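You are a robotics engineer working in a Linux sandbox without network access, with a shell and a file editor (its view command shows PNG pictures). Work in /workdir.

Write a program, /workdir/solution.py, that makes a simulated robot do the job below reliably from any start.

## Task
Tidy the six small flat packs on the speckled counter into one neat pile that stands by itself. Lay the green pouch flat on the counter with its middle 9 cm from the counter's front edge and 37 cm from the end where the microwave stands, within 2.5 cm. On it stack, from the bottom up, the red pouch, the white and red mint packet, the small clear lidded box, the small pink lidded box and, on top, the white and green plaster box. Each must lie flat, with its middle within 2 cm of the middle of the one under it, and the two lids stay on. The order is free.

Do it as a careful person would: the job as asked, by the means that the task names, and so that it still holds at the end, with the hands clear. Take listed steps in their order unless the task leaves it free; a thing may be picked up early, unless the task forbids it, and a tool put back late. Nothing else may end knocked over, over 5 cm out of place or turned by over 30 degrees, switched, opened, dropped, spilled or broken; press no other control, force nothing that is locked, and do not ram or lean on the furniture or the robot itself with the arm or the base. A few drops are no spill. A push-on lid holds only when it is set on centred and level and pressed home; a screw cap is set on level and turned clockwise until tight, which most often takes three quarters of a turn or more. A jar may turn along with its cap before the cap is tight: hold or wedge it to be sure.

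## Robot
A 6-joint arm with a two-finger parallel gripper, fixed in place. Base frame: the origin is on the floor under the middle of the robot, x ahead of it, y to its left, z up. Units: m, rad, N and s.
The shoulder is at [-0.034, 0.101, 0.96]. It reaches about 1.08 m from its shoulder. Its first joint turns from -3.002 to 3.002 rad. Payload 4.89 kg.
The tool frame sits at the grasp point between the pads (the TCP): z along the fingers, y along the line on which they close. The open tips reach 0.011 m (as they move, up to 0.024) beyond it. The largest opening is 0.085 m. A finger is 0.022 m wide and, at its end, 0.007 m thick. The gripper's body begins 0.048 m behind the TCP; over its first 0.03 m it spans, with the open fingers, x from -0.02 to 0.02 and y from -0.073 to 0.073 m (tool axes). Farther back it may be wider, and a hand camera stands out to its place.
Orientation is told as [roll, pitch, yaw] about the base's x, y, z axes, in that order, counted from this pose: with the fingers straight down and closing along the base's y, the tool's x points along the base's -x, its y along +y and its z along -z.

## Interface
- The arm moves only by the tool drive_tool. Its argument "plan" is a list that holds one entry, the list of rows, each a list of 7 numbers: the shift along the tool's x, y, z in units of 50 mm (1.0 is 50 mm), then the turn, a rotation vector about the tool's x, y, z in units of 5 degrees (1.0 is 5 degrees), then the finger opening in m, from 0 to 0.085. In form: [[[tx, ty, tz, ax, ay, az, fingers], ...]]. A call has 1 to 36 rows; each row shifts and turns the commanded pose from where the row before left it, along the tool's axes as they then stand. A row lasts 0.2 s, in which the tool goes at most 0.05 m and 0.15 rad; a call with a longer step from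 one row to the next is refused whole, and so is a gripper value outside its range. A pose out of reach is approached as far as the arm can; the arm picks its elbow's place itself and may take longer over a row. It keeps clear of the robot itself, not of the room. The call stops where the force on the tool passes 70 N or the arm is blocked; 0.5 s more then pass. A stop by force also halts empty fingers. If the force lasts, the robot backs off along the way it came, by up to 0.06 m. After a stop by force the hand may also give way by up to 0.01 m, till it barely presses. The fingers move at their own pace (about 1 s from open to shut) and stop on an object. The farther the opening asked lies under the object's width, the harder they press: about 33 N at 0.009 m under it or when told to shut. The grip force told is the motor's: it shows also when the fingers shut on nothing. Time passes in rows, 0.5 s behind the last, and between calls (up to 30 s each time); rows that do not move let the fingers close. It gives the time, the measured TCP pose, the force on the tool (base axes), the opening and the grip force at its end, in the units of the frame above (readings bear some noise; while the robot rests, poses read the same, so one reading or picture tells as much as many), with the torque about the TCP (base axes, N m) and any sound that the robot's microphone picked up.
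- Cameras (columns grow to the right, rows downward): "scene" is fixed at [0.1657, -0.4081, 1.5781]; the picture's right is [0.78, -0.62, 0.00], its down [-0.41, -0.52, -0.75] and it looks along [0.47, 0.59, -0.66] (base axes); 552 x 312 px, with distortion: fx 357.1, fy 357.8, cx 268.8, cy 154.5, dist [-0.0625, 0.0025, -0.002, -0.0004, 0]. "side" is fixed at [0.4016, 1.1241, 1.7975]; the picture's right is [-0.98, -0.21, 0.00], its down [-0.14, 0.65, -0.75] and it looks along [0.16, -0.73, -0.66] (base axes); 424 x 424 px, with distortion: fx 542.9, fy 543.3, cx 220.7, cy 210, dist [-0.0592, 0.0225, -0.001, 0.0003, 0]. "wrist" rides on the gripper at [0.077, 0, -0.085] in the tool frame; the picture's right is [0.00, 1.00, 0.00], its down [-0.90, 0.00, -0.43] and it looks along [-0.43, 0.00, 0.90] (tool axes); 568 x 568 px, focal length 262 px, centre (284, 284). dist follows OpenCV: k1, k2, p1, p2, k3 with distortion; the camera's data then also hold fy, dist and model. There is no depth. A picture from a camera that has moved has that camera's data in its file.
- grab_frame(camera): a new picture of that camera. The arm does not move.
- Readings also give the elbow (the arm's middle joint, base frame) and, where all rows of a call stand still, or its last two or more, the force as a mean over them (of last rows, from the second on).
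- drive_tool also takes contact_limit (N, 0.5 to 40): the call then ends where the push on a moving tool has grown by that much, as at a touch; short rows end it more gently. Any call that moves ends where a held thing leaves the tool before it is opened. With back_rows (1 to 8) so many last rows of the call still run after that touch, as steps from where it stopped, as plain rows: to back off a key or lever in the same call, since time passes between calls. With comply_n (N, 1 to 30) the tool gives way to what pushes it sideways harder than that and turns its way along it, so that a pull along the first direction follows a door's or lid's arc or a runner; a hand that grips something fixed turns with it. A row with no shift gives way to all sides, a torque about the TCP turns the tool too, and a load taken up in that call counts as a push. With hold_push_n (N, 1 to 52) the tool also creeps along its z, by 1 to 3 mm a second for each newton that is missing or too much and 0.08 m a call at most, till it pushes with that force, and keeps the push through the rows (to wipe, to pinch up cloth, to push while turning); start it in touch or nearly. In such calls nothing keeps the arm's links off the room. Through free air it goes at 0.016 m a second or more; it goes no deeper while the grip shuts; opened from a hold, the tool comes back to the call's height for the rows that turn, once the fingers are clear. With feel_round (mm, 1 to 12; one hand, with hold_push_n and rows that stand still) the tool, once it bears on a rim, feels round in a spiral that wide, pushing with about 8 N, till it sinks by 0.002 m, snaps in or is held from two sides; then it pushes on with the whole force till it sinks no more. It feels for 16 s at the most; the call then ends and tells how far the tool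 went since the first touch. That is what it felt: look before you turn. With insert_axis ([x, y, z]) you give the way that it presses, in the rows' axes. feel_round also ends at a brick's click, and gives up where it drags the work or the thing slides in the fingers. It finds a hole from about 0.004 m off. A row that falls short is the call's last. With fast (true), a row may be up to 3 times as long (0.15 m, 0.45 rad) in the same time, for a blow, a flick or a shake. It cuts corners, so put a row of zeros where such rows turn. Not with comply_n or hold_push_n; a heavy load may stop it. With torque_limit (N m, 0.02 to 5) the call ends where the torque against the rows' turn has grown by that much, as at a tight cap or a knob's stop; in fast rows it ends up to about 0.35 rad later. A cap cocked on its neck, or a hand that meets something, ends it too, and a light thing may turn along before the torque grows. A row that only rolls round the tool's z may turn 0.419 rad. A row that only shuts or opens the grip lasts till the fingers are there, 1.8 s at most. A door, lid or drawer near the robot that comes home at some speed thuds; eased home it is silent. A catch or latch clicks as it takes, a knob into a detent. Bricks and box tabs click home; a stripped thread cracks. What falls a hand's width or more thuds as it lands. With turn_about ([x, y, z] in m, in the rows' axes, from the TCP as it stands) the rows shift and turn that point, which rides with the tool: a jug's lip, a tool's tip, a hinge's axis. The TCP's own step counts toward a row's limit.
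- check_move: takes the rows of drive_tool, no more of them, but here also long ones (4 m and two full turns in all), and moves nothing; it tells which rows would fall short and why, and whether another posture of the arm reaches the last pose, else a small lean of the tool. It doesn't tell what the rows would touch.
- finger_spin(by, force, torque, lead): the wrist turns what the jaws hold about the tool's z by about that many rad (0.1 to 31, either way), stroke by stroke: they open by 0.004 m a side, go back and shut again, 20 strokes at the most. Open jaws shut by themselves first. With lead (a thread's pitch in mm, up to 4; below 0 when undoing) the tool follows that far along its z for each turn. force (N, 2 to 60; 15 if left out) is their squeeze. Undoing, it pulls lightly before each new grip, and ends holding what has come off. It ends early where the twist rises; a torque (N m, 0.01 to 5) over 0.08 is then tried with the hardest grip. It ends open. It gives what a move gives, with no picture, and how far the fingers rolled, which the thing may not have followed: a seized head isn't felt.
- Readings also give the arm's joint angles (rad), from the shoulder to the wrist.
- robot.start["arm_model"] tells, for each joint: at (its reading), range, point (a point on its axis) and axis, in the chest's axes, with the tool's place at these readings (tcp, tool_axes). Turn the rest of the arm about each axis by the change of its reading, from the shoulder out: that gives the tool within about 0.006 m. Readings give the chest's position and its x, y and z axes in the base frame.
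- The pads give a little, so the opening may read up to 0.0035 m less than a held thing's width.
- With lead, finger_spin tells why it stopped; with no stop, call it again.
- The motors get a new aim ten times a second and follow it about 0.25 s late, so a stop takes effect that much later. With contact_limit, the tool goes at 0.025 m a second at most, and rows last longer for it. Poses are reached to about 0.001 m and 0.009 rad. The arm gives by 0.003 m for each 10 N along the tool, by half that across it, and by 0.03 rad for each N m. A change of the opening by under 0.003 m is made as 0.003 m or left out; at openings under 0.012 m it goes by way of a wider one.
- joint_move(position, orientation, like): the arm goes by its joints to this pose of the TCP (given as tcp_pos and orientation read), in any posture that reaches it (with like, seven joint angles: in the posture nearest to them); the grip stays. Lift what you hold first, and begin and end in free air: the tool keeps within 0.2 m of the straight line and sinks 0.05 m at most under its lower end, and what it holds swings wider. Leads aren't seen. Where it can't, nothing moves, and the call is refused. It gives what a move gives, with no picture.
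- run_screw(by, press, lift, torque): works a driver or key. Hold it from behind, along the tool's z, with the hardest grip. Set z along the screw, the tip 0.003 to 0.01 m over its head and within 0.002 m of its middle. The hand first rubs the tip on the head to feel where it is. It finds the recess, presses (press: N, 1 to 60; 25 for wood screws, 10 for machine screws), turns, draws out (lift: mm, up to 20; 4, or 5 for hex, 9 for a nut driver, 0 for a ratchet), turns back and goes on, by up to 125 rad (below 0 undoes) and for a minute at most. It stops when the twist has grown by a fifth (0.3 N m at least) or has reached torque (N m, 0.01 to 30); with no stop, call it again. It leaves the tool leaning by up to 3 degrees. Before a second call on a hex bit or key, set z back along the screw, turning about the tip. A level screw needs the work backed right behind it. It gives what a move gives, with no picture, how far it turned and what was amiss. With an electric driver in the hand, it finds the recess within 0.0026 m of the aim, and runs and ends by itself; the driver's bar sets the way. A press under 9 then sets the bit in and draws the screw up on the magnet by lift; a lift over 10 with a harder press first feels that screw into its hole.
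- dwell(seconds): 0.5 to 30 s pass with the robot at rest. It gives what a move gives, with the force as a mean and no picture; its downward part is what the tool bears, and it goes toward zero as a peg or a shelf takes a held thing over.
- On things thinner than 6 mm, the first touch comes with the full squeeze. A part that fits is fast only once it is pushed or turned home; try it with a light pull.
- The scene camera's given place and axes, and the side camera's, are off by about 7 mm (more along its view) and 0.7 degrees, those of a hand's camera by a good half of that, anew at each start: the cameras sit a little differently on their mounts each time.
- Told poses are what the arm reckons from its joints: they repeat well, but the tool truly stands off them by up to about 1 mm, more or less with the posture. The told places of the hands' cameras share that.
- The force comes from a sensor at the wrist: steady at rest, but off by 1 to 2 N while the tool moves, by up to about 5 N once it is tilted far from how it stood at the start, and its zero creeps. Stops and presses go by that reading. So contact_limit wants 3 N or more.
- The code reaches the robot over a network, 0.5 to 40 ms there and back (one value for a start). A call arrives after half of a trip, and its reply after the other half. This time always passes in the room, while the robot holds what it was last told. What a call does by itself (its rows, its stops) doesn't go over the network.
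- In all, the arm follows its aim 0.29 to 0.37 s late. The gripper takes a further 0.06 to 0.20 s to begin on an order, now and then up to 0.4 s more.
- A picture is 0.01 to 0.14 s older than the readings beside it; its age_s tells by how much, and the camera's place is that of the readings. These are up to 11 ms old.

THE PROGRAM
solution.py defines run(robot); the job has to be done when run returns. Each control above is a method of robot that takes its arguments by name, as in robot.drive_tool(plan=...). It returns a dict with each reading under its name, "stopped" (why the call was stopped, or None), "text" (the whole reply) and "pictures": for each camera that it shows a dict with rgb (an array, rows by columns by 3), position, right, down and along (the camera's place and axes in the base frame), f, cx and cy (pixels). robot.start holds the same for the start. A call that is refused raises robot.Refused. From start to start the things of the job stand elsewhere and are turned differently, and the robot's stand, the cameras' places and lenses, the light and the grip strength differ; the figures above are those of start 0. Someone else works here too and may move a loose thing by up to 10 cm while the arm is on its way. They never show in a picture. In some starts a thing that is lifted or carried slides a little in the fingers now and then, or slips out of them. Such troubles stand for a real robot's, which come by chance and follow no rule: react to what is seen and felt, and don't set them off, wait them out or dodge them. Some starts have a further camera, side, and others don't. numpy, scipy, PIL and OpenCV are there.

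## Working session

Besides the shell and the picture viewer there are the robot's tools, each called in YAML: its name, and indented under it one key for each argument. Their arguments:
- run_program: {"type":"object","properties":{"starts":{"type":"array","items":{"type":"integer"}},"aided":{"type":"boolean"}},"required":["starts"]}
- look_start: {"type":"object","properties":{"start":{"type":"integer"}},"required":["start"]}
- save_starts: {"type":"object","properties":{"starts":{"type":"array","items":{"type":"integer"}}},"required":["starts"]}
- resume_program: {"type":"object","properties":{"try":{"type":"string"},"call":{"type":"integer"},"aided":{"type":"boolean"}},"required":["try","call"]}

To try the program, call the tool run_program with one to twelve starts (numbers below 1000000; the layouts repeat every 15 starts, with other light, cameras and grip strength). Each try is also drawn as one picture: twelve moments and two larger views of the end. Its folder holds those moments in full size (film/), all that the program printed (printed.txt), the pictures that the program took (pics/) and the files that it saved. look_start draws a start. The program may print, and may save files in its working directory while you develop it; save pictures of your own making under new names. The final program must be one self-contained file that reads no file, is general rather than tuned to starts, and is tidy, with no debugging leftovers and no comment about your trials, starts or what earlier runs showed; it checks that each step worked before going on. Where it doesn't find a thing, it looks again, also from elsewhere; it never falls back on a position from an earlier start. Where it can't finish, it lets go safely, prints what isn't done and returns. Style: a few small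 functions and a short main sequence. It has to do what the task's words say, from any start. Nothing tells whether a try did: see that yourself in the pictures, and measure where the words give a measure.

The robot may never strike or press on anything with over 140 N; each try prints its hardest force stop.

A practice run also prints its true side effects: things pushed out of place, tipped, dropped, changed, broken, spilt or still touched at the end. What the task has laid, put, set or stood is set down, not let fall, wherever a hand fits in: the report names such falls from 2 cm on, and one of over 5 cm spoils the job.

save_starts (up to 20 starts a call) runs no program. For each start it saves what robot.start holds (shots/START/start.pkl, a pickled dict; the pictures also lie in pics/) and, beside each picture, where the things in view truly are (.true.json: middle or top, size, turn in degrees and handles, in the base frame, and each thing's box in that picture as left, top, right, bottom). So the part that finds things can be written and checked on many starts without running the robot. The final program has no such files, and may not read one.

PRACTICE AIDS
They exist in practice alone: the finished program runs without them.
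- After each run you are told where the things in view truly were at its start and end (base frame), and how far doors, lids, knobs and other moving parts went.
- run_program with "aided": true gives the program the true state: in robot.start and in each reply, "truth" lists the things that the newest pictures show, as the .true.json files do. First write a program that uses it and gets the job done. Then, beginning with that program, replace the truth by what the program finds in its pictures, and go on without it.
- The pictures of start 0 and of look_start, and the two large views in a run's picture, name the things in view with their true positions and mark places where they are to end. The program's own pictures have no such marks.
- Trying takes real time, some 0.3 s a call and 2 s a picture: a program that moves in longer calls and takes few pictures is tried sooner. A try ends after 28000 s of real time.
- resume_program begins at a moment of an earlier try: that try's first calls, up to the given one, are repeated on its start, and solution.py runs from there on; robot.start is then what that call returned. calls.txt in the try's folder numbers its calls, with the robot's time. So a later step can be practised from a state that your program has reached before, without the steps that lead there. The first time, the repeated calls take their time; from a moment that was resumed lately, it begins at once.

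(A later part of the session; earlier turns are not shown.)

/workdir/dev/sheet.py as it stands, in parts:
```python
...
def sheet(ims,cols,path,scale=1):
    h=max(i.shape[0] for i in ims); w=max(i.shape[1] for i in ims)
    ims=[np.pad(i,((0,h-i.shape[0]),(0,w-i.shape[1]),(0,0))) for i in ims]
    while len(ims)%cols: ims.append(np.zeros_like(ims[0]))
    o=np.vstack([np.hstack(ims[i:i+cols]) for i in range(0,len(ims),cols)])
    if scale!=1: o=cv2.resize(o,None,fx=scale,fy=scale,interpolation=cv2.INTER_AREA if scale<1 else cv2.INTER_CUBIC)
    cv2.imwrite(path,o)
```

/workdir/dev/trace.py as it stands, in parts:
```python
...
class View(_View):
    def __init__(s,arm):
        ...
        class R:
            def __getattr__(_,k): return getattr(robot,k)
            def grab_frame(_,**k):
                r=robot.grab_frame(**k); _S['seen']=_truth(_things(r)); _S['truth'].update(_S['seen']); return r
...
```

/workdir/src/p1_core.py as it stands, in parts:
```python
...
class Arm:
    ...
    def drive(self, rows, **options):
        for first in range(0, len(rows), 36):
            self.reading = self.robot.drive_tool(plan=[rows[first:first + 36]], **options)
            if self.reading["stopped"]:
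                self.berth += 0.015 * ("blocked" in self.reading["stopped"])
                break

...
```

run_program:
  starts: [400,401,402,403,404,405,406,407,408,409,410,411]

```text
start 400: the program ran to its end; ended at 563 s after 368 calls; force stops 0; side effects: none; picture: runs/030_start400/film.png
truly, at the start (base frame, m): kelp pouch middle [0.48, 0.72, 0.853], turned 180.0 degrees; chilli pouch middle [0.515, 0.59, 0.853], turned 180.0 degrees; mint packet middle [0.498, 0.253, 0.854], turned 90.0 degrees; food box middle [0.47, 0.13, 0.864], turned 180.0 degrees; food box middle [0.47, 0.0, 0.861], turned 180.0 degrees; food box lid middle [0.47, 0.13, 0.882], turned 180.0 degrees; plaster box middle [0.65, 0.237, 0.859], turned -28.0 degrees; food box lid middle [0.47, 0.0, 0.876], turned 180.0 degrees; microwave time dial middle [0.571, 0.341, 1.007], turned to -0.0 degrees (shut 0.0, open 330.0); microwave stop button middle [0.58, 0.363, 0.899], slid to -0.0 (shut 0.0, open 0.002); microwave door middle [0.596, 0.586, 1.001], turned to 0.0 degrees (shut 0.0, open 100.0); microwave start button middle [0.58, 0.319, 0.899], slid to -0.0 (shut 0.0, open 0.002)
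truly, at the end (base frame, m): kelp pouch middle [0.479, 0.43, 0.853], turned -90.0 degrees; chilli pouch middle [0.478, 0.43, 0.86], turned 90.0 degrees; mint packet middle [0.478, 0.43, 0.868], turned 91.0 degrees; food box middle [0.478, 0.43, 0.886], turned -180.0 degrees; food box middle [0.478, 0.43, 0.919], turned 180.0 degrees; food box lid middle [0.478, 0.43, 0.904], turned -180.0 degrees; plaster box middle [0.477, 0.429, 0.947], turned -90.0 degrees; food box lid middle [0.478, 0.43, 0.934], turned 180.0 degrees; microwave time dial middle [0.571, 0.341, 1.007], turned to -0.0 degrees (shut 0.0, open 330.0); microwave stop button middle [0.58, 0.363, 0.899], slid to -0.0 (shut 0.0, open 0.002); microwave door middle [0.596, 0.586, 1.001], turned to 0.0 degrees (shut 0.0, open 100.0); microwave start button middle [0.58, 0.319, 0.899], slid to -0.0 (shut 0.0, open 0.002); counter second drawer middle [0.595, 0.35, 0.724], slid to 0.0 (shut 0.0, open 0.37); microwave turntable middle [0.777, 0.577, 0.898], turned to 0.0 degrees (shut 0.0, open 90.0); air fryer temperature dial middle [0.666, 0.105, 1.08], turned to 0.0 degrees (shut 0.0, open 270.0); counter first drawer middle [0.595, 0.65, 0.724], slid to 0.0 (shut 0.0, open 0.37)
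truly, parts that move: microwave time dial turns from 0 (shut) to 330 (open) degrees: -0 at the start, -0 to -0 on the way, -0 at the end; microwave stop button slides from 0 (shut) to 2 (open) mm: -0 at the start, -0 to -0 on the way, -0 at the end; microwave door turns from 0 (shut) to 100 (open) degrees: 0 at the start, 0 to 0 on the way, 0 at the end; microwave start button slides from 0 (shut) to 2 (open) mm: -0 at the start, -0 to -0 on the way, -0 at the end; microwave turntable turns from 0 (shut) to 90 (open) degrees: 0 at the start, 0 to 0 on the way, 0 at the end; counter first drawer slides from 0 (shut) to 370 (open) mm: 0 at the start, 0 to 0 on the way, 0 at the end; kimchi fridge dial turns from 0 (shut) to 90 (open) degrees: 0 at the start, 0 to 0 on the way, 0 at the end; counter second drawer slides from 0 (shut) to 370 (open) mm: 0 at the start, 0 to 0 on the way, 0 at the end
The pile is complete.

start 401: the program ran to its end; ended at 421 s after 284 calls; force stops 0; side effects: none; picture: runs/030_start401/film.png
truly, at the start (base frame, m): kelp pouch middle [0.662, 0.553, 0.853], turned -180.0 degrees; kitchen counter top [0.688, -0.6, 0.85], turned -90.0 degrees; chilli pouch middle [0.646, 0.417, 0.853], turned -180.0 degrees; mint packet middle [0.645, 0.099, 0.854], turned 90.0 degrees; food box middle [0.67, -0.07, 0.864], turned -180.0 degrees; food box middle [0.67, -0.2, 0.861], turned -180.0 degrees; food box lid middle [0.67, -0.07, 0.882], turned -180.0 degrees; plaster box middle [0.805, 0.024, 0.859], turned -74.0 degrees; food box lid middle [0.67, -0.2, 0.876], turned -180.0 degrees; air fryer temperature dial middle [0.866, -0.095, 1.08], turned to 0.0 degrees (shut 0.0, open 270.0); air fryer timer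 dial middle [0.866, -0.185, 1.08], turned to 0.0 degrees (shut 0.0, open 270.0); microwave time dial middle [0.771, 0.142, 1.007], turned to -0.0 degrees (shut 0.0, open 330.0); toaster cancel button middle [0.653, -0.355, 0.888], slid to -0.0 (shut 0.0, open 0.002); microwave start button middle [0.78, 0.12, 0.899], slid to -0.0 (shut 0.0, open 0.002); toaster lever middle [0.759, -0.385, 0.976], slid to -0.0 (shut 0.0, open 0.076); microwave stop button middle [0.78, 0.164, 0.899], slid to -0.0 (shut 0.0, open 0.002)
truly, at the end (base frame, m): kelp pouch middle [0.679, 0.232, 0.853], turned -90.0 degrees; kitchen counter top [0.688, -0.6, 0.85], turned -90.0 degrees; chilli pouch middle [0.682, 0.232, 0.86], turned -90.0 degrees; mint packet middle [0.677, 0.232, 0.868], turned 89.0 degrees; food box middle [0.677, 0.233, 0.886], turned 179.0 degrees; food box middle [0.679, 0.232, 0.919], turned 180.0 degrees; food box lid middle [0.677, 0.233, 0.904], turned 179.0 degrees; plaster box middle [0.678, 0.232, 0.947], turned -90.0 degrees; food box lid middle [0.679, 0.232, 0.934], turned 180.0 degrees; microwave time dial middle [0.771, 0.142, 1.007], turned to -0.0 degrees (shut 0.0, open 330.0); microwave stop button middle [0.78, 0.164, 0.899], slid to -0.0 (shut 0.0, open 0.002); microwave door middle [0.796, 0.386, 1.001], turned to 0.0 degrees (shut 0.0, open 100.0); microwave start button middle [0.78, 0.12, 0.899], slid to -0.0 (shut 0.0, open 0.002); counter second drawer middle [0.795, 0.15, 0.724], slid to 0.0 (shut 0.0, open 0.37); microwave turntable middle [0.976, 0.378, 0.898], turned to 0.0 degrees (shut 0.0, open 90.0); air fryer temperature dial middle [0.866, -0.095, 1.08], turned to 0.0 degrees (shut 0.0, open 270.0)
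truly, parts that move: air fryer temperature dial turns from 0 (shut) to 270 (open) degrees: 0 at the start, 0 to 0 on the way, 0 at the end; air fryer timer dial turns from 0 (shut) to 270 (open) degrees: 0 at the start, 0 to 0 on the way, 0 at the end; microwave time dial turns from 0 (shut) to 330 (open) degrees: -0 at the start, -0 to -0 on the way, -0 at the end; toaster cancel button slides from 0 (shut) to 2 (open) mm: -0 at the start, -0 to -0 on the way, -0 at the end; microwave start button slides from 0 (shut) to 2 (open) mm: -0 at the start, -0 to -0 on the way, -0 at the end; toaster lever slides from 0 (shut) to 76 (open) mm: -0 at the start, -0 to -0 on the way, -0 at the end; microwave stop button slides from 0 (shut) to 2 (open) mm: -0 at the start, -0 to -0 on the way, -0 at the end; air fryer basket slides from 0 (shut) to 195 (open) mm: 0 at the start, 0 to 0 on the way, 0 at the end
The pile is complete.

start 402: the program ran to its end; ended at 527 s after 337 calls; force stops 0; side effects: none; picture: runs/030_start402/film.png
truly, at the start (base frame, m): kelp pouch middle [0.75, 0.553, 0.853], turned 180.0 degrees; kitchen counter top [0.688, -0.6, 0.85], turned -90.0 degrees; chilli pouch middle [0.716, 0.397, 0.853], turned 180.0 degrees; mint packet middle [0.628, 0.127, 0.854], turned 90.0 degrees; food box middle [0.67, -0.07, 0.864], turned 180.0 degrees; food box middle [0.67, -0.2, 0.861], turned 180.0 degrees; food box lid middle [0.67, -0.07, 0.882], turned 180.0 degrees; plaster box middle [0.8, -0.014, 0.859], turned 143.0 degrees; food box lid middle [0.67, -0.2, 0.876], turned 180.0 degrees
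truly, at the end (base frame, m): kelp pouch middle [0.679, 0.231, 0.853], turned -90.0 degrees; kitchen counter top [0.688, -0.6, 0.85], turned -90.0 degrees; chilli pouch middle [0.682, 0.23, 0.86], turned -90.0 degrees; mint packet middle [0.678, 0.23, 0.868], turned 91.0 degrees; food box middle [0.679, 0.23, 0.886], turned 179.0 degrees; food box middle [0.679, 0.252, 0.919], turned -180.0 degrees; food box lid middle [0.679, 0.23, 0.904], turned 179.0 degrees; plaster box middle [0.681, 0.229, 0.947], turned 91.0 degrees; food box lid middle [0.679, 0.252, 0.934], turned -180.0 degrees; microwave time dial middle [0.771, 0.141, 1.007], turned to -0.0 degrees (shut 0.0, open 330.0); microwave stop button middle [0.78, 0.163, 0.899], slid to -0.0 (shut 0.0, open 0.002); microwave door middle [0.796, 0.386, 1.001], turned to 0.0 degrees (shut 0.0, open 100.0); microwave start button middle [0.78, 0.119, 0.899], slid to -0.0 (shut 0.0, open 0.002); counter second drawer middle [0.795, 0.15, 0.724], slid to 0.0 (shut 0.0, open 0.37); microwave turntable middle [0.977, 0.377, 0.898], turned to 0.0 degrees (shut 0.0, open 90.0); air fryer temperature dial middle [0.866, -0.095, 1.08], turned to 0.0 degrees (shut 0.0, open 270.0)
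truly, parts that move: microwave door turns from 0 (shut) to 100 (open) degrees: 0 at the start, 0 to 0 on the way, 0 at the end; microwave time dial turns from 0 (shut) to 330 (open) degrees: -0 at the start, -0 to -0 on the way, -0 at the end; microwave stop button slides from 0 (shut) to 2 (open) mm: -0 at the start, -0 to -0 on the way, -0 at the end; microwave turntable turns from 0 (shut) to 90 (open) degrees: 0 at the start, 0 to 0 on the way, 0 at the end; counter first drawer slides from 0 (shut) to 370 (open) mm: 0 at the start, 0 to 0 on the way, 0 at the end; microwave start button slides from 0 (shut) to 2 (open) mm: -0 at the start, -0 to -0 on the way, -0 at the end; kimchi fridge dial turns from 0 (shut) to 90 (open) degrees: 0 at the start, 0 to 0 on the way, 0 at the end; counter second drawer slides from 0 (shut) to 370 (open) mm: 0 at the start, 0 to 0 on the way, 0 at the end
The pile is complete.

start 403: the program ran to its end; ended at 461 s after 312 calls; force stops 0; side effects: none; picture: runs/030_start403/film.png
truly, at the start (base frame, m): kelp pouch middle [0.697, 0.475, 0.853], turned 180.0 degrees; chilli pouch middle [0.679, 0.342, 0.853], turned 180.0 degrees; mint packet middle [0.636, 0.018, 0.854], turned 90.0 degrees; food box middle [0.67, -0.12, 0.864], turned 180.0 degrees; food box middle [0.67, -0.25, 0.861], turned 180.0 degrees; food box lid middle [0.67, -0.12, 0.882], turned 180.0 degrees; plaster box middle [0.829, -0.021, 0.859], turned 180.0 degrees; food box lid middle [0.67, -0.25, 0.876], turned 180.0 degrees; microwave time dial middle [0.771, 0.091, 1.007], turned to -0.0 degrees (shut 0.0, open 330.0); microwave door middle [0.796, 0.336, 1.001], turned to 0.0 degrees (shut 0.0, open 100.0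)
truly, at the end (base frame, m): kelp pouch middle [0.679, 0.18, 0.853], turned -90.0 degrees; chilli pouch middle [0.68, 0.178, 0.86], turned -90.0 degrees; mint packet middle [0.678, 0.18, 0.868], turned 91.0 degrees; food box middle [0.679, 0.18, 0.886], turned -179.0 degrees; food box middle [0.678, 0.18, 0.919], turned 180.0 degrees; food box lid middle [0.679, 0.18, 0.904], turned -179.0 degrees; plaster box middle [0.68, 0.18, 0.947], turned 89.0 degrees; food box lid middle [0.678, 0.18, 0.934], turned 180.0 degrees; microwave time dial middle [0.771, 0.091, 1.007], turned to -0.0 degrees (shut 0.0, open 330.0); microwave stop button middle [0.78, 0.113, 0.899], slid to -0.0 (shut 0.0, open 0.002); microwave door middle [0.796, 0.336, 1.001], turned to 0.0 degrees (shut 0.0, open 100.0); microwave start button middle [0.78, 0.069, 0.899], slid to -0.0 (shut 0.0, open 0.002); counter second drawer middle [0.795, 0.1, 0.724], slid to 0.0 (shut 0.0, open 0.37); microwave turntable middle [0.977, 0.327, 0.898], turned to 0.0 degrees (shut 0.0, open 90.0); air fryer temperature dial middle [0.866, -0.145, 1.08], turned to 0.0 degrees (shut 0.0, open 270.0); counter first drawer middle [0.795, 0.4, 0.724], slid to 0.0 (shut 0.0, open 0.37)
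truly, parts that move: microwave time dial turns from 0 (shut) to 330 (open) degrees: -0 at the start, -0 to -0 on the way, -0 at the end; microwave door turns from 0 (shut) to 100 (open) degrees: 0 at the start, 0 to 0 on the way, 0 at the end; microwave stop button slides from 0 (shut) to 2 (open) mm: -0 at the start, -0 to -0 on the way, -0 at the end; microwave turntable turns from 0 (shut) to 90 (open) degrees: 0 at the start, 0 to 0 on the way, 0 at the end; counter first drawer slides from 0 (shut) to 370 (open) mm: 0 at the start, 0 to 0 on the way, 0 at the end; microwave start button slides from 0 (shut) to 2 (open) mm: -0 at the start, -0 to -0 on the way, -0 at the end; kimchi fridge dial turns from 0 (shut) to 90 (open) degrees: 0 at the start, 0 to 0 on the way, 0 at the end; counter second drawer slides from 0 (shut) to 370 (open) mm: 0 at the start, 0 to 0 on the way, 0 at the end
The pile is complete.

start 404: the program ran to its end; ended at 502 s after 347 calls; force stops 0; side effects: none; picture: runs/030_start404/film.png
truly, at the start (base frame, m): kelp pouch middle [0.695, 0.477, 0.853], turned 180.0 degrees; kitchen counter top [0.688, -0.65, 0.85], turned -90.0 degrees; chilli pouch middle [0.73, 0.303, 0.853], turned 180.0 degrees; mint packet middle [0.635, 0.062, 0.854], turned 90.0 degrees; food box middle [0.67, -0.12, 0.864], turned 180.0 degrees; food box middle [0.67, -0.25, 0.861], turned 180.0 degrees; food box lid middle [0.67, -0.12, 0.882], turned 180.0 degrees; plaster box middle [0.795, -0.243, 0.859], turned -123.0 degrees; food box lid middle [0.67, -0.25, 0.876], turned 180.0 degrees
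truly, at the end (base frame, m): kelp pouch middle [0.68, 0.18, 0.853], turned -90.0 degrees; kitchen counter top [0.688, -0.65, 0.85], turned -90.0 degrees; chilli pouch middle [0.68, 0.18, 0.86], turned -90.0 degrees; mint packet middle [0.678, 0.18, 0.868], turned 91.0 degrees; food box middle [0.678, 0.181, 0.886], turned -179.0 degrees; food box middle [0.679, 0.18, 0.919], turned -180.0 degrees; food box lid middle [0.678, 0.181, 0.904], turned -179.0 degrees; plaster box middle [0.679, 0.181, 0.947], turned -91.0 degrees; food box lid middle [0.679, 0.18, 0.934], turned -180.0 degrees; microwave time dial middle [0.771, 0.091, 1.007], turned to -0.0 degrees (shut 0.0, open 330.0); microwave stop button middle [0.78, 0.113, 0.899], slid to -0.0 (shut 0.0, open 0.002); microwave door middle [0.796, 0.336, 1.001], turned to 0.0 degrees (shut 0.0, open 100.0); microwave start button middle [0.78, 0.069, 0.899], slid to -0.0 (shut 0.0, open 0.002); counter second drawer middle [0.795, 0.1, 0.724], slid to 0.0 (shut 0.0, open 0.37); microwave turntable middle [0.977, 0.327, 0.898], turned to 0.0 degrees (shut 0.0, open 90.0); air fryer temperature dial middle [0.866, -0.145, 1.08], turned to 0.0 degrees (shut 0.0, open 270.0)
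truly, parts that move: microwave door turns from 0 (shut) to 100 (open) degrees: 0 at the start, 0 to 0 on the way, 0 at the end; microwave time dial turns from 0 (shut) to 330 (open) degrees: -0 at the start, -0 to -0 on the way, -0 at the end; microwave stop button slides from 0 (shut) to 2 (open) mm: -0 at the start, -0 to -0 on the way, -0 at the end; microwave start button slides from 0 (shut) to 2 (open) mm: -0 at the start, -0 to -0 on the way, -0 at the end; microwave turntable turns from 0 (shut) to 90 (open) degrees: 0 at the start, 0 to 0 on the way, 0 at the end; counter first drawer slides from 0 (shut) to 370 (open) mm: 0 at the start, 0 to 0 on the way, 0 at the end; counter second drawer slides from 0 (shut) to 370 (open) mm: 0 at the start, 0 to 0 on the way, 0 at the end; kimchi fridge dial turns from 0 (shut) to 90 (open) degrees: 0 at the start, 0 to 0 on the way, 0 at the end
Looking again: the counter is not in view
Looking again: the counter is not in view
The pile is complete.

start 405: the program ran to its end; ended at 728 s after 475 calls; force stops 0; side effects: none; picture: runs/030_start405/film.png
truly, at the start (base frame, m): kelp pouch middle [0.661, 0.512, 0.853], turned -180.0 degrees; kitchen counter top [0.638, -0.6, 0.85], turned -90.0 degrees; chilli pouch middle [0.653, 0.357, 0.853], turned -180.0 degrees; mint packet middle [0.596, 0.11, 0.854], turned 90.0 degrees; food box middle [0.62, -0.07, 0.864], turned -180.0 degrees; food box middle [0.62, -0.2, 0.861], turned -180.0 degrees; food box lid middle [0.62, -0.07, 0.882], turned -180.0 degrees; plaster box middle [0.741, 0.013, 0.859], turned 45.0 degrees; food box lid middle [0.62, -0.2, 0.876], turned -180.0 degrees; air fryer timer dial middle [0.816,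 -0.185, 1.08], turned to 0.0 degrees (shut 0.0, open 270.0); toaster lever middle [0.709, -0.385, 0.976], slid to -0.0 (shut 0.0, open 0.076); air fryer temperature dial middle [0.816, -0.095, 1.08], turned to 0.0 degrees (shut 0.0, open 270.0); toaster cancel button middle [0.603, -0.355, 0.888], slid to -0.0 (shut 0.0, open 0.002); toaster middle [0.74, -0.385, 0.945], turned -90.0 degrees; toaster browning dial middle [0.6, -0.415, 0.888], turned to 100.0 degrees (shut 0.0, open 250.0); air fryer basket middle [0.886, -0.14, 0.938], slid to 0.0 (shut 0.0, open 0.195)
truly, at the end (base frame, m): kelp pouch middle [0.63, 0.23, 0.853], turned -90.0 degrees; kitchen counter top [0.638, -0.6, 0.85], turned -90.0 degrees; chilli pouch middle [0.63, 0.23, 0.86], turned -90.0 degrees; mint packet middle [0.628, 0.23, 0.868], turned 91.0 degrees; food box middle [0.628, 0.23, 0.886], turned -179.0 degrees; food box middle [0.628, 0.23, 0.919], turned -180.0 degrees; food box lid middle [0.628, 0.23, 0.904], turned -179.0 degrees; plaster box middle [0.629, 0.23, 0.947], turned 89.0 degrees; food box lid middle [0.628, 0.23, 0.934], turned -180.0 degrees; microwave time dial middle [0.721, 0.142, 1.007], turned to -0.0 degrees (shut 0.0, open 330.0); microwave stop button middle [0.73, 0.164, 0.899], slid to -0.0 (shut 0.0, open 0.002); microwave door middle [0.746, 0.386, 1.001], turned to 0.0 degrees (shut 0.0, open 100.0); microwave start button middle [0.73, 0.12, 0.899], slid to -0.0 (shut 0.0, open 0.002); counter second drawer middle [0.745, 0.15, 0.724], slid to 0.0 (shut 0.0, open 0.37); microwave turntable middle [0.926, 0.378, 0.898], turned to 0.0 degrees (shut 0.0, open 90.0); air fryer temperature dial middle [0.816, -0.095, 1.08], turned to 0.0 degrees (shut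 0.0, open 270.0)
truly, parts that move: air fryer timer dial turns from 0 (shut) to 270 (open) degrees: 0 at the start, 0 to 0 on the way, 0 at the end; toaster lever slides from 0 (shut) to 76 (open) mm: -0 at the start, -0 to -0 on the way, -0 at the end; air fryer temperature dial turns from 0 (shut) to 270 (open) degrees: 0 at the start, 0 to 0 on the way, 0 at the end; toaster cancel button slides from 0 (shut) to 2 (open) mm: -0 at the start, -0 to -0 on the way, -0 at the end; toaster browning dial turns from 0 (shut) to 250 (open) degrees: 100 at the start, 100 to 100 on the way, 100 at the end; air fryer basket slides from 0 (shut) to 195 (open) mm: 0 at the start, 0 to 0 on the way, 0 at the end; microwave time dial turns from 0 (shut) to 330 (open) degrees: -0 at the start, -0 to -0 on the way, -0 at the end; microwave start button slides from 0 (shut) to 2 (open) mm: -0 at the start, -0 to -0 on the way, -0 at the end
Looking again: a move ended early (stopped in row 7: the held thing left the tool; the commanded pose is now the measured one)
Looking again: the red pouch slipped out of the fingers
Looking again: a move ended early (stopped in row 7: the held thing left the tool; the commanded pose is now the measured one)
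Looking again: a move ended early (stopped in row 6: the held thing left the tool; the commanded pose is now the measured one)
The pile is complete.

start 406: the program ran to its end; ended at 579 s after 371 calls; force stops 0; side effects: none; picture: runs/030_start406/film.png
truly, at the start (base frame, m): kelp pouch middle [0.697, 0.507, 0.853], turned -180.0 degrees; chilli pouch middle [0.708, 0.352, 0.853], turned -180.0 degrees; mint packet middle [0.741, 0.114, 0.854], turned 90.0 degrees; food box middle [0.67, -0.07, 0.864], turned -180.0 degrees; food box middle [0.67, -0.2, 0.861], turned -180.0 degrees; food box lid middle [0.67, -0.07, 0.882], turned -180.0 degrees; plaster box middle [0.831, -0.121, 0.859], turned -115.0 degrees; food box lid middle [0.67, -0.2, 0.876], turned -180.0 degrees; air fryer temperature dial middle [0.866, -0.095, 1.08], turned to 0.0 degrees (shut 0.0, open 270.0); air fryer timer dial middle [0.866, -0.185, 1.08], turned to 0.0 degrees (shut 0.0, open 270.0); microwave time dial middle [0.771, 0.142, 1.007], turned to -0.0 degrees (shut 0.0, open 330.0); toaster cancel button middle [0.653, -0.355, 0.888], slid to -0.0 (shut 0.0, open 0.002); microwave start button middle [0.78, 0.12, 0.899], slid to -0.0 (shut 0.0, open 0.002); toaster lever middle [0.759, -0.385, 0.976], slid to -0.0 (shut 0.0, open 0.076); microwave stop button middle [0.78, 0.164, 0.899], slid to -0.0 (shut 0.0, open 0.002); toaster browning dial middle [0.65, -0.415, 0.888], turned to 100.0 degrees (shut 0.0, open 250.0)
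truly, at the end (base frame, m): kelp pouch middle [0.681, 0.233, 0.853], turned -90.0 degrees; chilli pouch middle [0.68, 0.233, 0.86], turned -90.0 degrees; mint packet middle [0.678, 0.233, 0.868], turned 90.0 degrees; food box middle [0.678, 0.233, 0.886], turned -180.0 degrees; food box middle [0.677, 0.233, 0.919], turned -180.0 degrees; food box lid middle [0.678, 0.233, 0.904], turned -180.0 degrees; plaster box middle [0.678, 0.232, 0.947], turned -91.0 degrees; food box lid middle [0.677, 0.233, 0.934], turned -180.0 degrees; microwave time dial middle [0.771, 0.142, 1.007], turned to -0.0 degrees (shut 0.0, open 330.0); microwave stop button middle [0.78, 0.164, 0.899], slid to -0.0 (shut 0.0, open 0.002); microwave door middle [0.796, 0.386, 1.001], turned to 0.0 degrees (shut 0.0, open 100.0); microwave start button middle [0.78, 0.12, 0.899], slid to -0.0 (shut 0.0, open 0.002); counter second drawer middle [0.795, 0.15, 0.724], slid to 0.0 (shut 0.0, open 0.37); microwave turntable middle [0.976, 0.378, 0.898], turned to 0.0 degrees (shut 0.0, open 90.0); air fryer temperature dial middle [0.866, -0.095, 1.08], turned to 0.0 degrees (shut 0.0, open 270.0); counter first drawer middle [0.795, 0.45, 0.724], slid to 0.0 (shut 0.0, open 0.37)
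truly, parts that move: air fryer temperature dial turns from 0 (shut) to 270 (open) degrees: 0 at the start, 0 to 0 on the way, 0 at the end; air fryer timer dial turns from 0 (shut) to 270 (open) degrees: 0 at the start, 0 to 0 on the way, 0 at the end; microwave time dial turns from 0 (shut) to 330 (open) degrees: -0 at the start, -0 to -0 on the way, -0 at the end; toaster cancel button slides from 0 (shut) to 2 (open) mm: -0 at the start, -0 to -0 on the way, -0 at the end; microwave start button slides from 0 (shut) to 2 (open) mm: -0 at the start, -0 to -0 on the way, -0 at the end; toaster lever slides from 0 (shut) to 76 (open) mm: -0 at the start, -0 to -0 on the way, -0 at the end; microwave stop button slides from 0 (shut) to 2 (open) mm: -0 at the start, -0 to -0 on the way, -0 at the end; toaster browning dial turns from 0 (shut) to 250 (open) degrees: 100 at the start, 100 to 100 on the way, 100 at the end
The pile is complete.

start 407: the program ran to its end; ended at 515 s after 339 calls; force stops 0; side effects: none; picture: runs/030_start407/film.png
truly, at the start (base frame, m): kelp pouch middle [0.596, 0.494, 0.853], turned 180.0 degrees; chilli pouch middle [0.602, 0.359, 0.853], turned 180.0 degrees; mint packet middle [0.642, 0.014, 0.854], turned 90.0 degrees; food box middle [0.62, -0.07, 0.864], turned 180.0 degrees; food box middle [0.62, -0.2, 0.861], turned 180.0 degrees; food box lid middle [0.62, -0.07, 0.882], turned 180.0 degrees; plaster box middle [0.671, 0.131, 0.859], turned 93.0 degrees; food box lid middle [0.62, -0.2, 0.876], turned 180.0 degrees; microwave time dial middle [0.721, 0.141, 1.007], turned to -0.0 degrees (shut 0.0, open 330.0); microwave stop button middle [0.73, 0.163, 0.899], slid to -0.0 (shut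 0.0, open 0.002); microwave start button middle [0.73, 0.119, 0.899], slid to -0.0 (shut 0.0, open 0.002); microwave door middle [0.746, 0.386, 1.001], turned to 0.0 degrees (shut 0.0, open 100.0); air fryer temperature dial middle [0.816, -0.095, 1.08], turned to 0.0 degrees (shut 0.0, open 270.0)
truly, at the end (base frame, m): kelp pouch middle [0.629, 0.231, 0.853], turned -90.0 degrees; chilli pouch middle [0.631, 0.231, 0.86], turned -90.0 degrees; mint packet middle [0.628, 0.231, 0.868], turned 89.0 degrees; food box middle [0.629, 0.232, 0.886], turned 180.0 degrees; food box middle [0.629, 0.231, 0.919], turned -180.0 degrees; food box lid middle [0.629, 0.232, 0.904], turned 180.0 degrees; plaster box middle [0.629, 0.232, 0.947], turned 89.0 degrees; food box lid middle [0.629, 0.231, 0.934], turned -180.0 degrees; microwave time dial middle [0.721, 0.141, 1.007], turned to -0.0 degrees (shut 0.0, open 330.0); microwave stop button middle [0.73, 0.163, 0.899], slid to -0.0 (shut 0.0, open 0.002); microwave door middle [0.746, 0.386, 1.001], turned to 0.0 degrees (shut 0.0, open 100.0); microwave start button middle [0.73, 0.119, 0.899], slid to -0.0 (shut 0.0, open 0.002); counter second drawer middle [0.745, 0.15, 0.724], slid to 0.0 (shut 0.0, open 0.37); microwave turntable middle [0.927, 0.377, 0.898], turned to 0.0 degrees (shut 0.0, open 90.0); air fryer temperature dial middle [0.816, -0.095, 1.08], turned to 0.0 degrees (shut 0.0, open 270.0); counter first drawer middle [0.745, 0.45, 0.724], slid to 0.0 (shut 0.0, open 0.37)
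truly, parts that move: microwave time dial turns from 0 (shut) to 330 (open) degrees: -0 at the start, -0 to -0 on the way, -0 at the end; microwave stop button slides from 0 (shut) to 2 (open) mm: -0 at the start, -0 to -0 on the way, -0 at the end; microwave start button slides from 0 (shut) to 2 (open) mm: -0 at the start, -0 to -0 on the way, -0 at the end; microwave door turns from 0 (shut) to 100 (open) degrees: 0 at the start, 0 to 0 on the way, 0 at the end; air fryer temperature dial turns from 0 (shut) to 270 (open) degrees: 0 at the start, 0 to 0 on the way, 0 at the end; air fryer timer dial turns from 0 (shut) to 270 (open) degrees: 0 at the start, 0 to 0 on the way, 0 at the end; counter second drawer slides from 0 (shut) to 370 (open) mm: 0 at the start, 0 to 0 on the way, 0 at the end; air fryer basket slides from 0 (shut) to 195 (open) mm: 0 at the start, 0 to 0 on the way, 0 at the end
The pile is complete.

start 408: the program ran to its end; ended at 504 s after 332 calls; force stops 0; side effects: none; picture: runs/030_start408/film.png
truly, at the start (base frame, m): kelp pouch middle [0.659, 0.459, 0.853], turned -180.0 degrees; kitchen counter top [0.638, -0.65, 0.85], turned -90.0 degrees; chilli pouch middle [0.636, 0.323, 0.853], turned -180.0 degrees; mint packet middle [0.597, -0.025, 0.854], turned 90.0 degrees; food box middle [0.62, -0.12, 0.864], turned -180.0 degrees; food box middle [0.62, -0.25, 0.861], turned -180.0 degrees; food box lid middle [0.62, -0.12, 0.882], turned -180.0 degrees; plaster box middle [0.742, -0.1, 0.859], turned 35.0 degrees; food box lid middle [0.62, -0.25, 0.876], turned -180.0 degrees; air fryer timer dial middle [0.816, -0.235, 1.08], turned to 0.0 degrees (shut 0.0, open 270.0); air fryer temperature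 dial middle [0.816, -0.145, 1.08], turned to 0.0 degrees (shut 0.0, open 270.0); toaster cancel button middle [0.603, -0.405, 0.888], slid to -0.0 (shut 0.0, open 0.002); toaster lever middle [0.709, -0.435, 0.976], slid to -0.0 (shut 0.0, open 0.076); toaster browning dial middle [0.6, -0.465, 0.888], turned to 100.0 degrees (shut 0.0, open 250.0); toaster middle [0.74, -0.435, 0.945], turned -90.0 degrees; air fryer basket middle [0.886, -0.19, 0.938], slid to 0.0 (shut 0.0, open 0.195)
truly, at the end (base frame, m): kelp pouch middle [0.632, 0.18, 0.853], turned 90.0 degrees; kitchen counter top [0.638, -0.65, 0.85], turned -90.0 degrees; chilli pouch middle [0.63, 0.18, 0.86], turned -90.0 degrees; mint packet middle [0.629, 0.18, 0.868], turned 89.0 degrees; food box middle [0.627, 0.18, 0.886], turned 180.0 degrees; food box middle [0.628, 0.18, 0.919], turned 180.0 degrees; food box lid middle [0.627, 0.18, 0.904], turned 180.0 degrees; plaster box middle [0.629, 0.18, 0.947], turned 89.0 degrees; food box lid middle [0.628, 0.18, 0.934], turned 180.0 degrees; microwave time dial middle [0.721, 0.092, 1.007], turned to -0.0 degrees (shut 0.0, open 330.0); microwave stop button middle [0.73, 0.114, 0.899], slid to -0.0 (shut 0.0, open 0.002); microwave door middle [0.746, 0.336, 1.001], turned to 0.0 degrees (shut 0.0, open 100.0); microwave start button middle [0.73, 0.07, 0.899], slid to -0.0 (shut 0.0, open 0.002); counter second drawer middle [0.745, 0.1, 0.724], slid to 0.0 (shut 0.0, open 0.37); microwave turntable middle [0.926, 0.328, 0.898], turned to 0.0 degrees (shut 0.0, open 90.0); air fryer temperature dial middle [0.816, -0.145, 1.08], turned to 0.0 degrees (shut 0.0, open 270.0)
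truly, parts that move: air fryer timer dial turns from 0 (shut) to 270 (open) degrees: 0 at the start, 0 to 0 on the way, 0 at the end; air fryer temperature dial turns from 0 (shut) to 270 (open) degrees: 0 at the start, 0 to 0 on the way, 0 at the end; toaster cancel button slides from 0 (shut) to 2 (open) mm: -0 at the start, -0 to -0 on the way, -0 at the end; toaster lever slides from 0 (shut) to 76 (open) mm: -0 at the start, -0 to -0 on the way, -0 at the end; toaster browning dial turns from 0 (shut) to 250 (open) degrees: 100 at the start, 100 to 100 on the way, 100 at the end; air fryer basket slides from 0 (shut) to 195 (open) mm: 0 at the start, 0 to 0 on the way, 0 at the end; microwave time dial turns from 0 (shut) to 330 (open) degrees: -0 at the start, -0 to -0 on the way, -0 at the end; microwave start button slides from 0 (shut) to 2 (open) mm: -0 at the start, -0 to -0 on the way, -0 at the end
Looking again: the green pouch is no longer where it was
The pile is complete.

start 409: the program ran to its end; ended at 424 s after 287 calls; force stops 0; side effects: none; picture: runs/030_start409/film.png
truly, at the start (base frame, m): kelp pouch middle [0.705, 0.549, 0.853], turned -180.0 degrees; kitchen counter top [0.738, -0.6, 0.85], turned -90.0 degrees; chilli pouch middle [0.718, 0.402, 0.853], turned -180.0 degrees; mint packet middle [0.684, 0.11, 0.854], turned 90.0 degrees; food box middle [0.72, -0.07, 0.864], turned -180.0 degrees; food box middle [0.72, -0.2, 0.861], turned -180.0 degrees; food box lid middle [0.72, -0.07, 0.882], turned -180.0 degrees; plaster box middle [0.851, -0.012, 0.859], turned -107.0 degrees; food box lid middle [0.72, -0.2, 0.876], turned -180.0 degrees; toaster cancel button middle [0.703, -0.355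, 0.888], slid to -0.0 (shut 0.0, open 0.002); toaster browning dial middle [0.7, -0.415, 0.888], turned to 100.0 degrees (shut 0.0, open 250.0); toaster lever middle [0.809, -0.385, 0.976], slid to -0.0 (shut 0.0, open 0.076)
truly, at the end (base frame, m): kelp pouch middle [0.729, 0.231, 0.853], turned -90.0 degrees; kitchen counter top [0.738, -0.6, 0.85], turned -90.0 degrees; chilli pouch middle [0.731, 0.231, 0.86], turned -90.0 degrees; mint packet middle [0.729, 0.232, 0.868], turned 90.0 degrees; food box middle [0.729, 0.231, 0.886], turned 179.0 degrees; food box middle [0.729, 0.232, 0.919], turned -180.0 degrees; food box lid middle [0.729, 0.231, 0.904], turned 179.0 degrees; plaster box middle [0.728, 0.231, 0.947], turned -90.0 degrees; food box lid middle [0.729, 0.232, 0.934], turned -180.0 degrees; microwave time dial middle [0.821, 0.142, 1.007], turned to -0.0 degrees (shut 0.0, open 330.0); microwave stop button middle [0.83, 0.164, 0.899], slid to -0.0 (shut 0.0, open 0.002); microwave door middle [0.846, 0.386, 1.001], turned to 0.0 degrees (shut 0.0, open 100.0); microwave start button middle [0.83, 0.12, 0.899], slid to -0.0 (shut 0.0, open 0.002); counter second drawer middle [0.845, 0.15, 0.724], slid to 0.0 (shut 0.0, open 0.37); microwave turntable middle [1.026, 0.378, 0.898], turned to 0.0 degrees (shut 0.0, open 90.0); air fryer temperature dial middle [0.916, -0.095, 1.08], turned to 0.0 degrees (shut 0.0, open 270.0)
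truly, parts that move: toaster cancel button slides from 0 (shut) to 2 (open) mm: -0 at the start, -0 to -0 on the way, -0 at the end; toaster browning dial turns from 0 (shut) to 250 (open) degrees: 100 at the start, 100 to 100 on the way, 100 at the end; toaster lever slides from 0 (shut) to 76 (open) mm: -0 at the start, -0 to -0 on the way, -0 at the end; air fryer timer dial turns from 0 (shut) to 270 (open) degrees: 0 at the start, 0 to 0 on the way, 0 at the end; air fryer temperature dial turns from 0 (shut) to 270 (open) degrees: 0 at the start, 0 to 0 on the way, 0 at the end; air fryer basket slides from 0 (shut) to 195 (open) mm: 0 at the start, 0 to 0 on the way, 0 at the end; microwave time dial turns from 0 (shut) to 330 (open) degrees: -0 at the start, -0 to -0 on the way, -0 at the end; microwave start button slides from 0 (shut) to 2 (open) mm: -0 at the start, -0 to -0 on the way, -0 at the end
The pile is complete.

start 410: the program ran to its end; ended at 530 s after 346 calls; force stops 0; side effects: none; picture: runs/030_start410/film.png
truly, at the start (base frame, m): kelp pouch middle [0.72, 0.495, 0.853], turned -180.0 degrees; chilli pouch middle [0.747, 0.356, 0.853], turned -180.0 degrees; mint packet middle [0.826, -0.163, 0.854], turned 90.0 degrees; food box middle [0.72, -0.12, 0.864], turned -180.0 degrees; food box middle [0.72, -0.25, 0.861], turned -180.0 degrees; food box lid middle [0.72, -0.12, 0.882], turned -180.0 degrees; plaster box middle [0.877, -0.053, 0.859], turned -27.0 degrees; food box lid middle [0.72, -0.25, 0.876], turned -180.0 degrees; microwave time dial middle [0.821, 0.092, 1.007], turned to -0.0 degrees (shut 0.0, open 330.0); air fryer temperature dial middle [0.916, -0.145, 1.08], turned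 to 0.0 degrees (shut 0.0, open 270.0); microwave start button middle [0.83, 0.07, 0.899], slid to -0.0 (shut 0.0, open 0.002); microwave stop button middle [0.83, 0.114, 0.899], slid to -0.0 (shut 0.0, open 0.002); air fryer timer dial middle [0.916, -0.235, 1.08], turned to 0.0 degrees (shut 0.0, open 270.0); toaster cancel button middle [0.703, -0.405, 0.888], slid to -0.0 (shut 0.0, open 0.002)
truly, at the end (base frame, m): kelp pouch middle [0.73, 0.183, 0.853], turned -90.0 degrees; chilli pouch middle [0.731, 0.182, 0.86], turned -90.0 degrees; mint packet middle [0.729, 0.182, 0.868], turned 90.0 degrees; food box middle [0.727, 0.182, 0.886], turned -179.0 degrees; food box middle [0.728, 0.182, 0.919], turned 180.0 degrees; food box lid middle [0.727, 0.182, 0.904], turned -179.0 degrees; plaster box middle [0.728, 0.182, 0.947], turned -90.0 degrees; food box lid middle [0.728, 0.182, 0.934], turned 180.0 degrees; microwave time dial middle [0.821, 0.092, 1.007], turned to -0.0 degrees (shut 0.0, open 330.0); microwave stop button middle [0.83, 0.114, 0.899], slid to -0.0 (shut 0.0, open 0.002); microwave door middle [0.846, 0.336, 1.001], turned to 0.0 degrees (shut 0.0, open 100.0); microwave start button middle [0.83, 0.07, 0.899], slid to -0.0 (shut 0.0, open 0.002); counter second drawer middle [0.845, 0.1, 0.724], slid to 0.0 (shut 0.0, open 0.37); microwave turntable middle [1.026, 0.328, 0.898], turned to 0.0 degrees (shut 0.0, open 90.0); air fryer temperature dial middle [0.916, -0.145, 1.08], turned to 0.0 degrees (shut 0.0, open 270.0); counter first drawer middle [0.845, 0.4, 0.724], slid to 0.0 (shut 0.0, open 0.37)
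truly, parts that move: microwave time dial turns from 0 (shut) to 330 (open) degrees: -0 at the start, -0 to -0 on the way, -0 at the end; air fryer temperature dial turns from 0 (shut) to 270 (open) degrees: 0 at the start, 0 to 0 on the way, 0 at the end; microwave start button slides from 0 (shut) to 2 (open) mm: -0 at the start, -0 to -0 on the way, -0 at the end; microwave stop button slides from 0 (shut) to 2 (open) mm: -0 at the start, -0 to -0 on the way, -0 at the end; air fryer timer dial turns from 0 (shut) to 270 (open) degrees: 0 at the start, 0 to 0 on the way, 0 at the end; toaster cancel button slides from 0 (shut) to 2 (open) mm: -0 at the start, -0 to -0 on the way, -0 at the end; air fryer basket slides from 0 (shut) to 195 (open) mm: 0 at the start, 0 to 0 on the way, 0 at the end; microwave door turns from 0 (shut) to 100 (open) degrees: 0 at the start, 0 to 0 on the way, 0 at the end
Looking again: a move ended early (stopped in row 6: the held thing left the tool; the commanded pose is now the measured one)
The pile is complete.

start 411: the program ran to its end; ended at 468 s after 315 calls; force stops 0; side effects: none; picture: runs/030_start411/film.png
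truly, at the start (base frame, m): kelp pouch middle [0.634, 0.545, 0.853], turned -180.0 degrees; kitchen counter top [0.638, -0.6, 0.85], turned -90.0 degrees; chilli pouch middle [0.647, 0.361, 0.853], turned -180.0 degrees; mint packet middle [0.622, 0.122, 0.854], turned 90.0 degrees; food box middle [0.62, -0.07, 0.864], turned -180.0 degrees; food box middle [0.62, -0.2, 0.861], turned -180.0 degrees; food box lid middle [0.62, -0.07, 0.882], turned -180.0 degrees; plaster box middle [0.779, -0.116, 0.859], turned 62.0 degrees; food box lid middle [0.62, -0.2, 0.876], turned -180.0 degrees; air fryer temperature dial middle [0.816, -0.095, 1.08], turned to 0.0 degrees (shut 0.0, open 270.0); microwave time dial middle [0.721, 0.142, 1.007], turned to -0.0 degrees (shut 0.0, open 330.0); air fryer timer dial middle [0.816, -0.185, 1.08], turned to 0.0 degrees (shut 0.0, open 270.0); microwave start button middle [0.73, 0.12, 0.899], slid to -0.0 (shut 0.0, open 0.002); microwave stop button middle [0.73, 0.164, 0.899], slid to -0.0 (shut 0.0, open 0.002); air fryer basket middle [0.886, -0.14, 0.938], slid to 0.0 (shut 0.0, open 0.195); toaster lever middle [0.709, -0.385, 0.976], slid to -0.0 (shut 0.0, open 0.076)
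truly, at the end (base frame, m): kelp pouch middle [0.627, 0.231, 0.853], turned -91.0 degrees; kitchen counter top [0.638, -0.6, 0.85], turned -90.0 degrees; chilli pouch middle [0.63, 0.23, 0.86], turned -90.0 degrees; mint packet middle [0.629, 0.23, 0.868], turned 89.0 degrees; food box middle [0.628, 0.23, 0.886], turned -179.0 degrees; food box middle [0.629, 0.23, 0.919], turned 180.0 degrees; food box lid middle [0.628, 0.23, 0.904], turned -179.0 degrees; plaster box middle [0.63, 0.23, 0.947], turned 89.0 degrees; food box lid middle [0.629, 0.23, 0.934], turned 180.0 degrees; microwave time dial middle [0.721, 0.142, 1.007], turned to -0.0 degrees (shut 0.0, open 330.0); microwave stop button middle [0.73, 0.164, 0.899], slid to -0.0 (shut 0.0, open 0.002); microwave door middle [0.746, 0.386, 1.001], turned to 0.0 degrees (shut 0.0, open 100.0); microwave start button middle [0.73, 0.12, 0.899], slid to -0.0 (shut 0.0, open 0.002); counter second drawer middle [0.745, 0.15, 0.724], slid to 0.0 (shut 0.0, open 0.37); microwave turntable middle [0.926, 0.378, 0.898], turned to 0.0 degrees (shut 0.0, open 90.0); air fryer temperature dial middle [0.816, -0.095, 1.08], turned to 0.0 degrees (shut 0.0, open 270.0)
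truly, parts that move: air fryer temperature dial turns from 0 (shut) to 270 (open) degrees: 0 at the start, 0 to 0 on the way, 0 at the end; microwave time dial turns from 0 (shut) to 330 (open) degrees: -0 at the start, -0 to -0 on the way, -0 at the end; air fryer timer dial turns from 0 (shut) to 270 (open) degrees: 0 at the start, 0 to 0 on the way, 0 at the end; microwave start button slides from 0 (shut) to 2 (open) mm: -0 at the start, -0 to -0 on the way, -0 at the end; microwave stop button slides from 0 (shut) to 2 (open) mm: -0 at the start, -0 to -0 on the way, -0 at the end; air fryer basket slides from 0 (shut) to 195 (open) mm: 0 at the start, 0 to 0 on the way, 0 at the end; toaster lever slides from 0 (shut) to 76 (open) mm: -0 at the start, -0 to -0 on the way, -0 at the end; toaster cancel button slides from 0 (shut) to 2 (open) mm: -0 at the start, -0 to -0 on the way, -0 at the end
The pile is complete.
```

View /workdir/runs/030_start402/film.png

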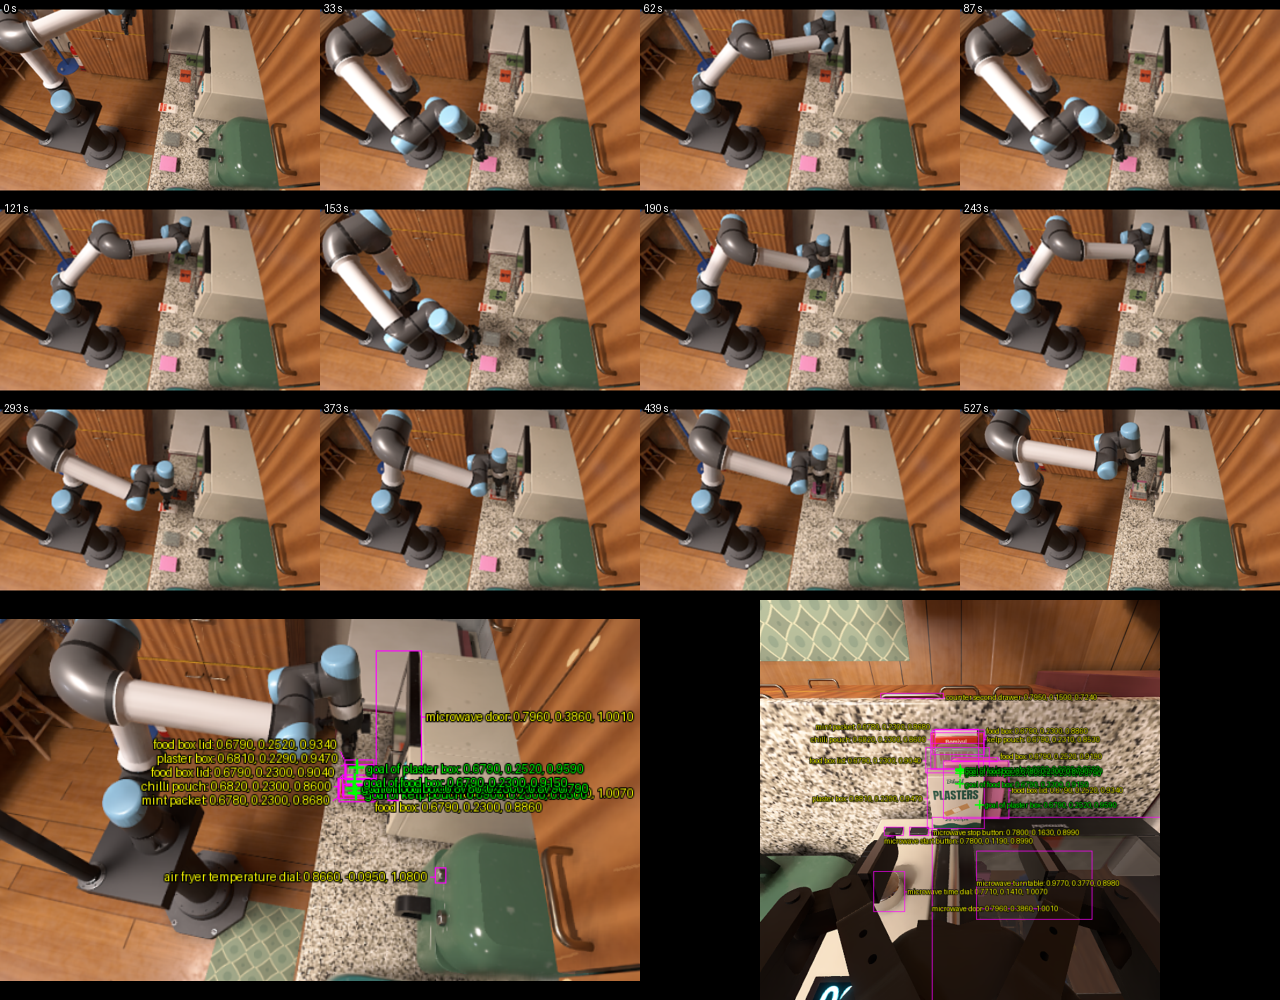

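```bash
cd /workdir; cat dev/sheet.py; ls runs/030_start402/pics | grep wrist.png | sort -n | tail -22 | tr '\n' ' '; tail -95 runs/030_start402/calls.txt | sed 's/drive_tool/d/; s/grab_frame/G/' | tr '\n' ';'
```

```text
import cv2,numpy as np,sys,pickle
def sheet(ims,cols,path,scale=1):
    h=max(i.shape[0] for i in ims); w=max(i.shape[1] for i in ims)
    ims=[np.pad(i,((0,h-i.shape[0]),(0,w-i.shape[1]),(0,0))) for i in ims]
    while len(ims)%cols: ims.append(np.zeros_like(ims[0]))
    o=np.vstack([np.hstack(ims[i:i+cols]) for i in range(0,len(ims),cols)])
    if scale!=1: o=cv2.resize(o,None,fx=scale,fy=scale,interpolation=cv2.INTER_AREA if scale<1 else cv2.INTER_CUBIC)
    cv2.imwrite(path,o)
201_wrist.png 204_wrist.png 208_wrist.png 238_wrist.png 241_wrist.png 244_wrist.png 247_wrist.png 251_wrist.png 281_wrist.png 285_wrist.png 288_wrist.png 291_wrist.png 295_wrist.png 324_wrist.png 327_wrist.png 330_wrist.png 334_wrist.png 339_wrist.png 366_wrist.png 369_wrist.png 372_wrist.png 375_wrist.png 243 384.0 s d;244 385.5 s d;245 387.0 s d;246 390.5 s d;247 391.6 s d;248 392.5 s d;249 392.5 s G;250 394.4 s d;251 395.3 s d;252 395.3 s G;253 399.0 s d;254 399.9 s d;255 399.9 s G;256 402.2 s d;257 403.1 s d;258 403.1 s G;259 414.4 s d;260 415.3 s d;261 415.3 s G;262 416.6 s d;263 418.8 s d;264 421.1 s d;265 421.9 s d;266 423.2 s d;267 424.8 s d;268 425.6 s d;269 427.1 s d;270 428.0 s d;271 428.9 s d;272 432.6 s d;273 433.9 s d;274 435.9 s d;275 436.8 s d;276 438.7 s d;277 439.6 s d;278 440.5 s d;279 441.4 s d;280 442.3 s d;281 443.1 s d;282 444.0 s d;283 445.7 s d;284 447.2 s d;285 448.5 s d;286 451.8 s d;287 452.9 s d;288 453.8 s d;289 453.8 s G;290 455.7 s d;291 456.6 s d;292 456.6 s G;293 460.3 s d;294 461.1 s d;295 461.2 s G;296 463.5 s d;297 464.4 s d;298 464.4 s G;299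 471.9 s d;300 474.6 s d;301 476.7 s d;302 477.6 s d;303 477.6 s G;304 479.1 s d;305 481.5 s d;306 483.4 s d;307 484.3 s d;308 485.6 s d;309 487.3 s d;310 488.2 s d;311 489.7 s d;312 491.8 s d;313 494.2 s d;314 496.1 s d;315 497.8 s d;316 500.8 s d;317 501.7 s d;318 502.8 s d;319 503.7 s d;320 504.6 s d;321 505.5 s d;322 506.4 s d;323 507.2 s d;324 510.0 s d;325 511.5 s d;326 515.0 s d;327 515.9 s d;328 515.9 s G;329 518.0 s d;330 518.9 s d;331 518.9 s G;332 522.6 s d;333 523.5 s d;334 523.5 s G;335 526.0 s d;336 526.8 s d;337 526.9 s G;
```

```bash
cd /workdir; python - <<'E'
import sys;sys.path.insert(0,'dev')
from sheet import *
ims=[]
for n in (291,295,324,327,330,334,339,366,369,372,375):
    im=cv2.imread(f'runs/030_start402/pics/{n}_wrist.png')[40:440,84:484].copy(); cv2.putText(im,str(n),(5,20),0,0.7,(0,255,255),2); ims.append(im)
sheet(ims,4,'v/a.png',1)
E
```

```text
(no output)
```

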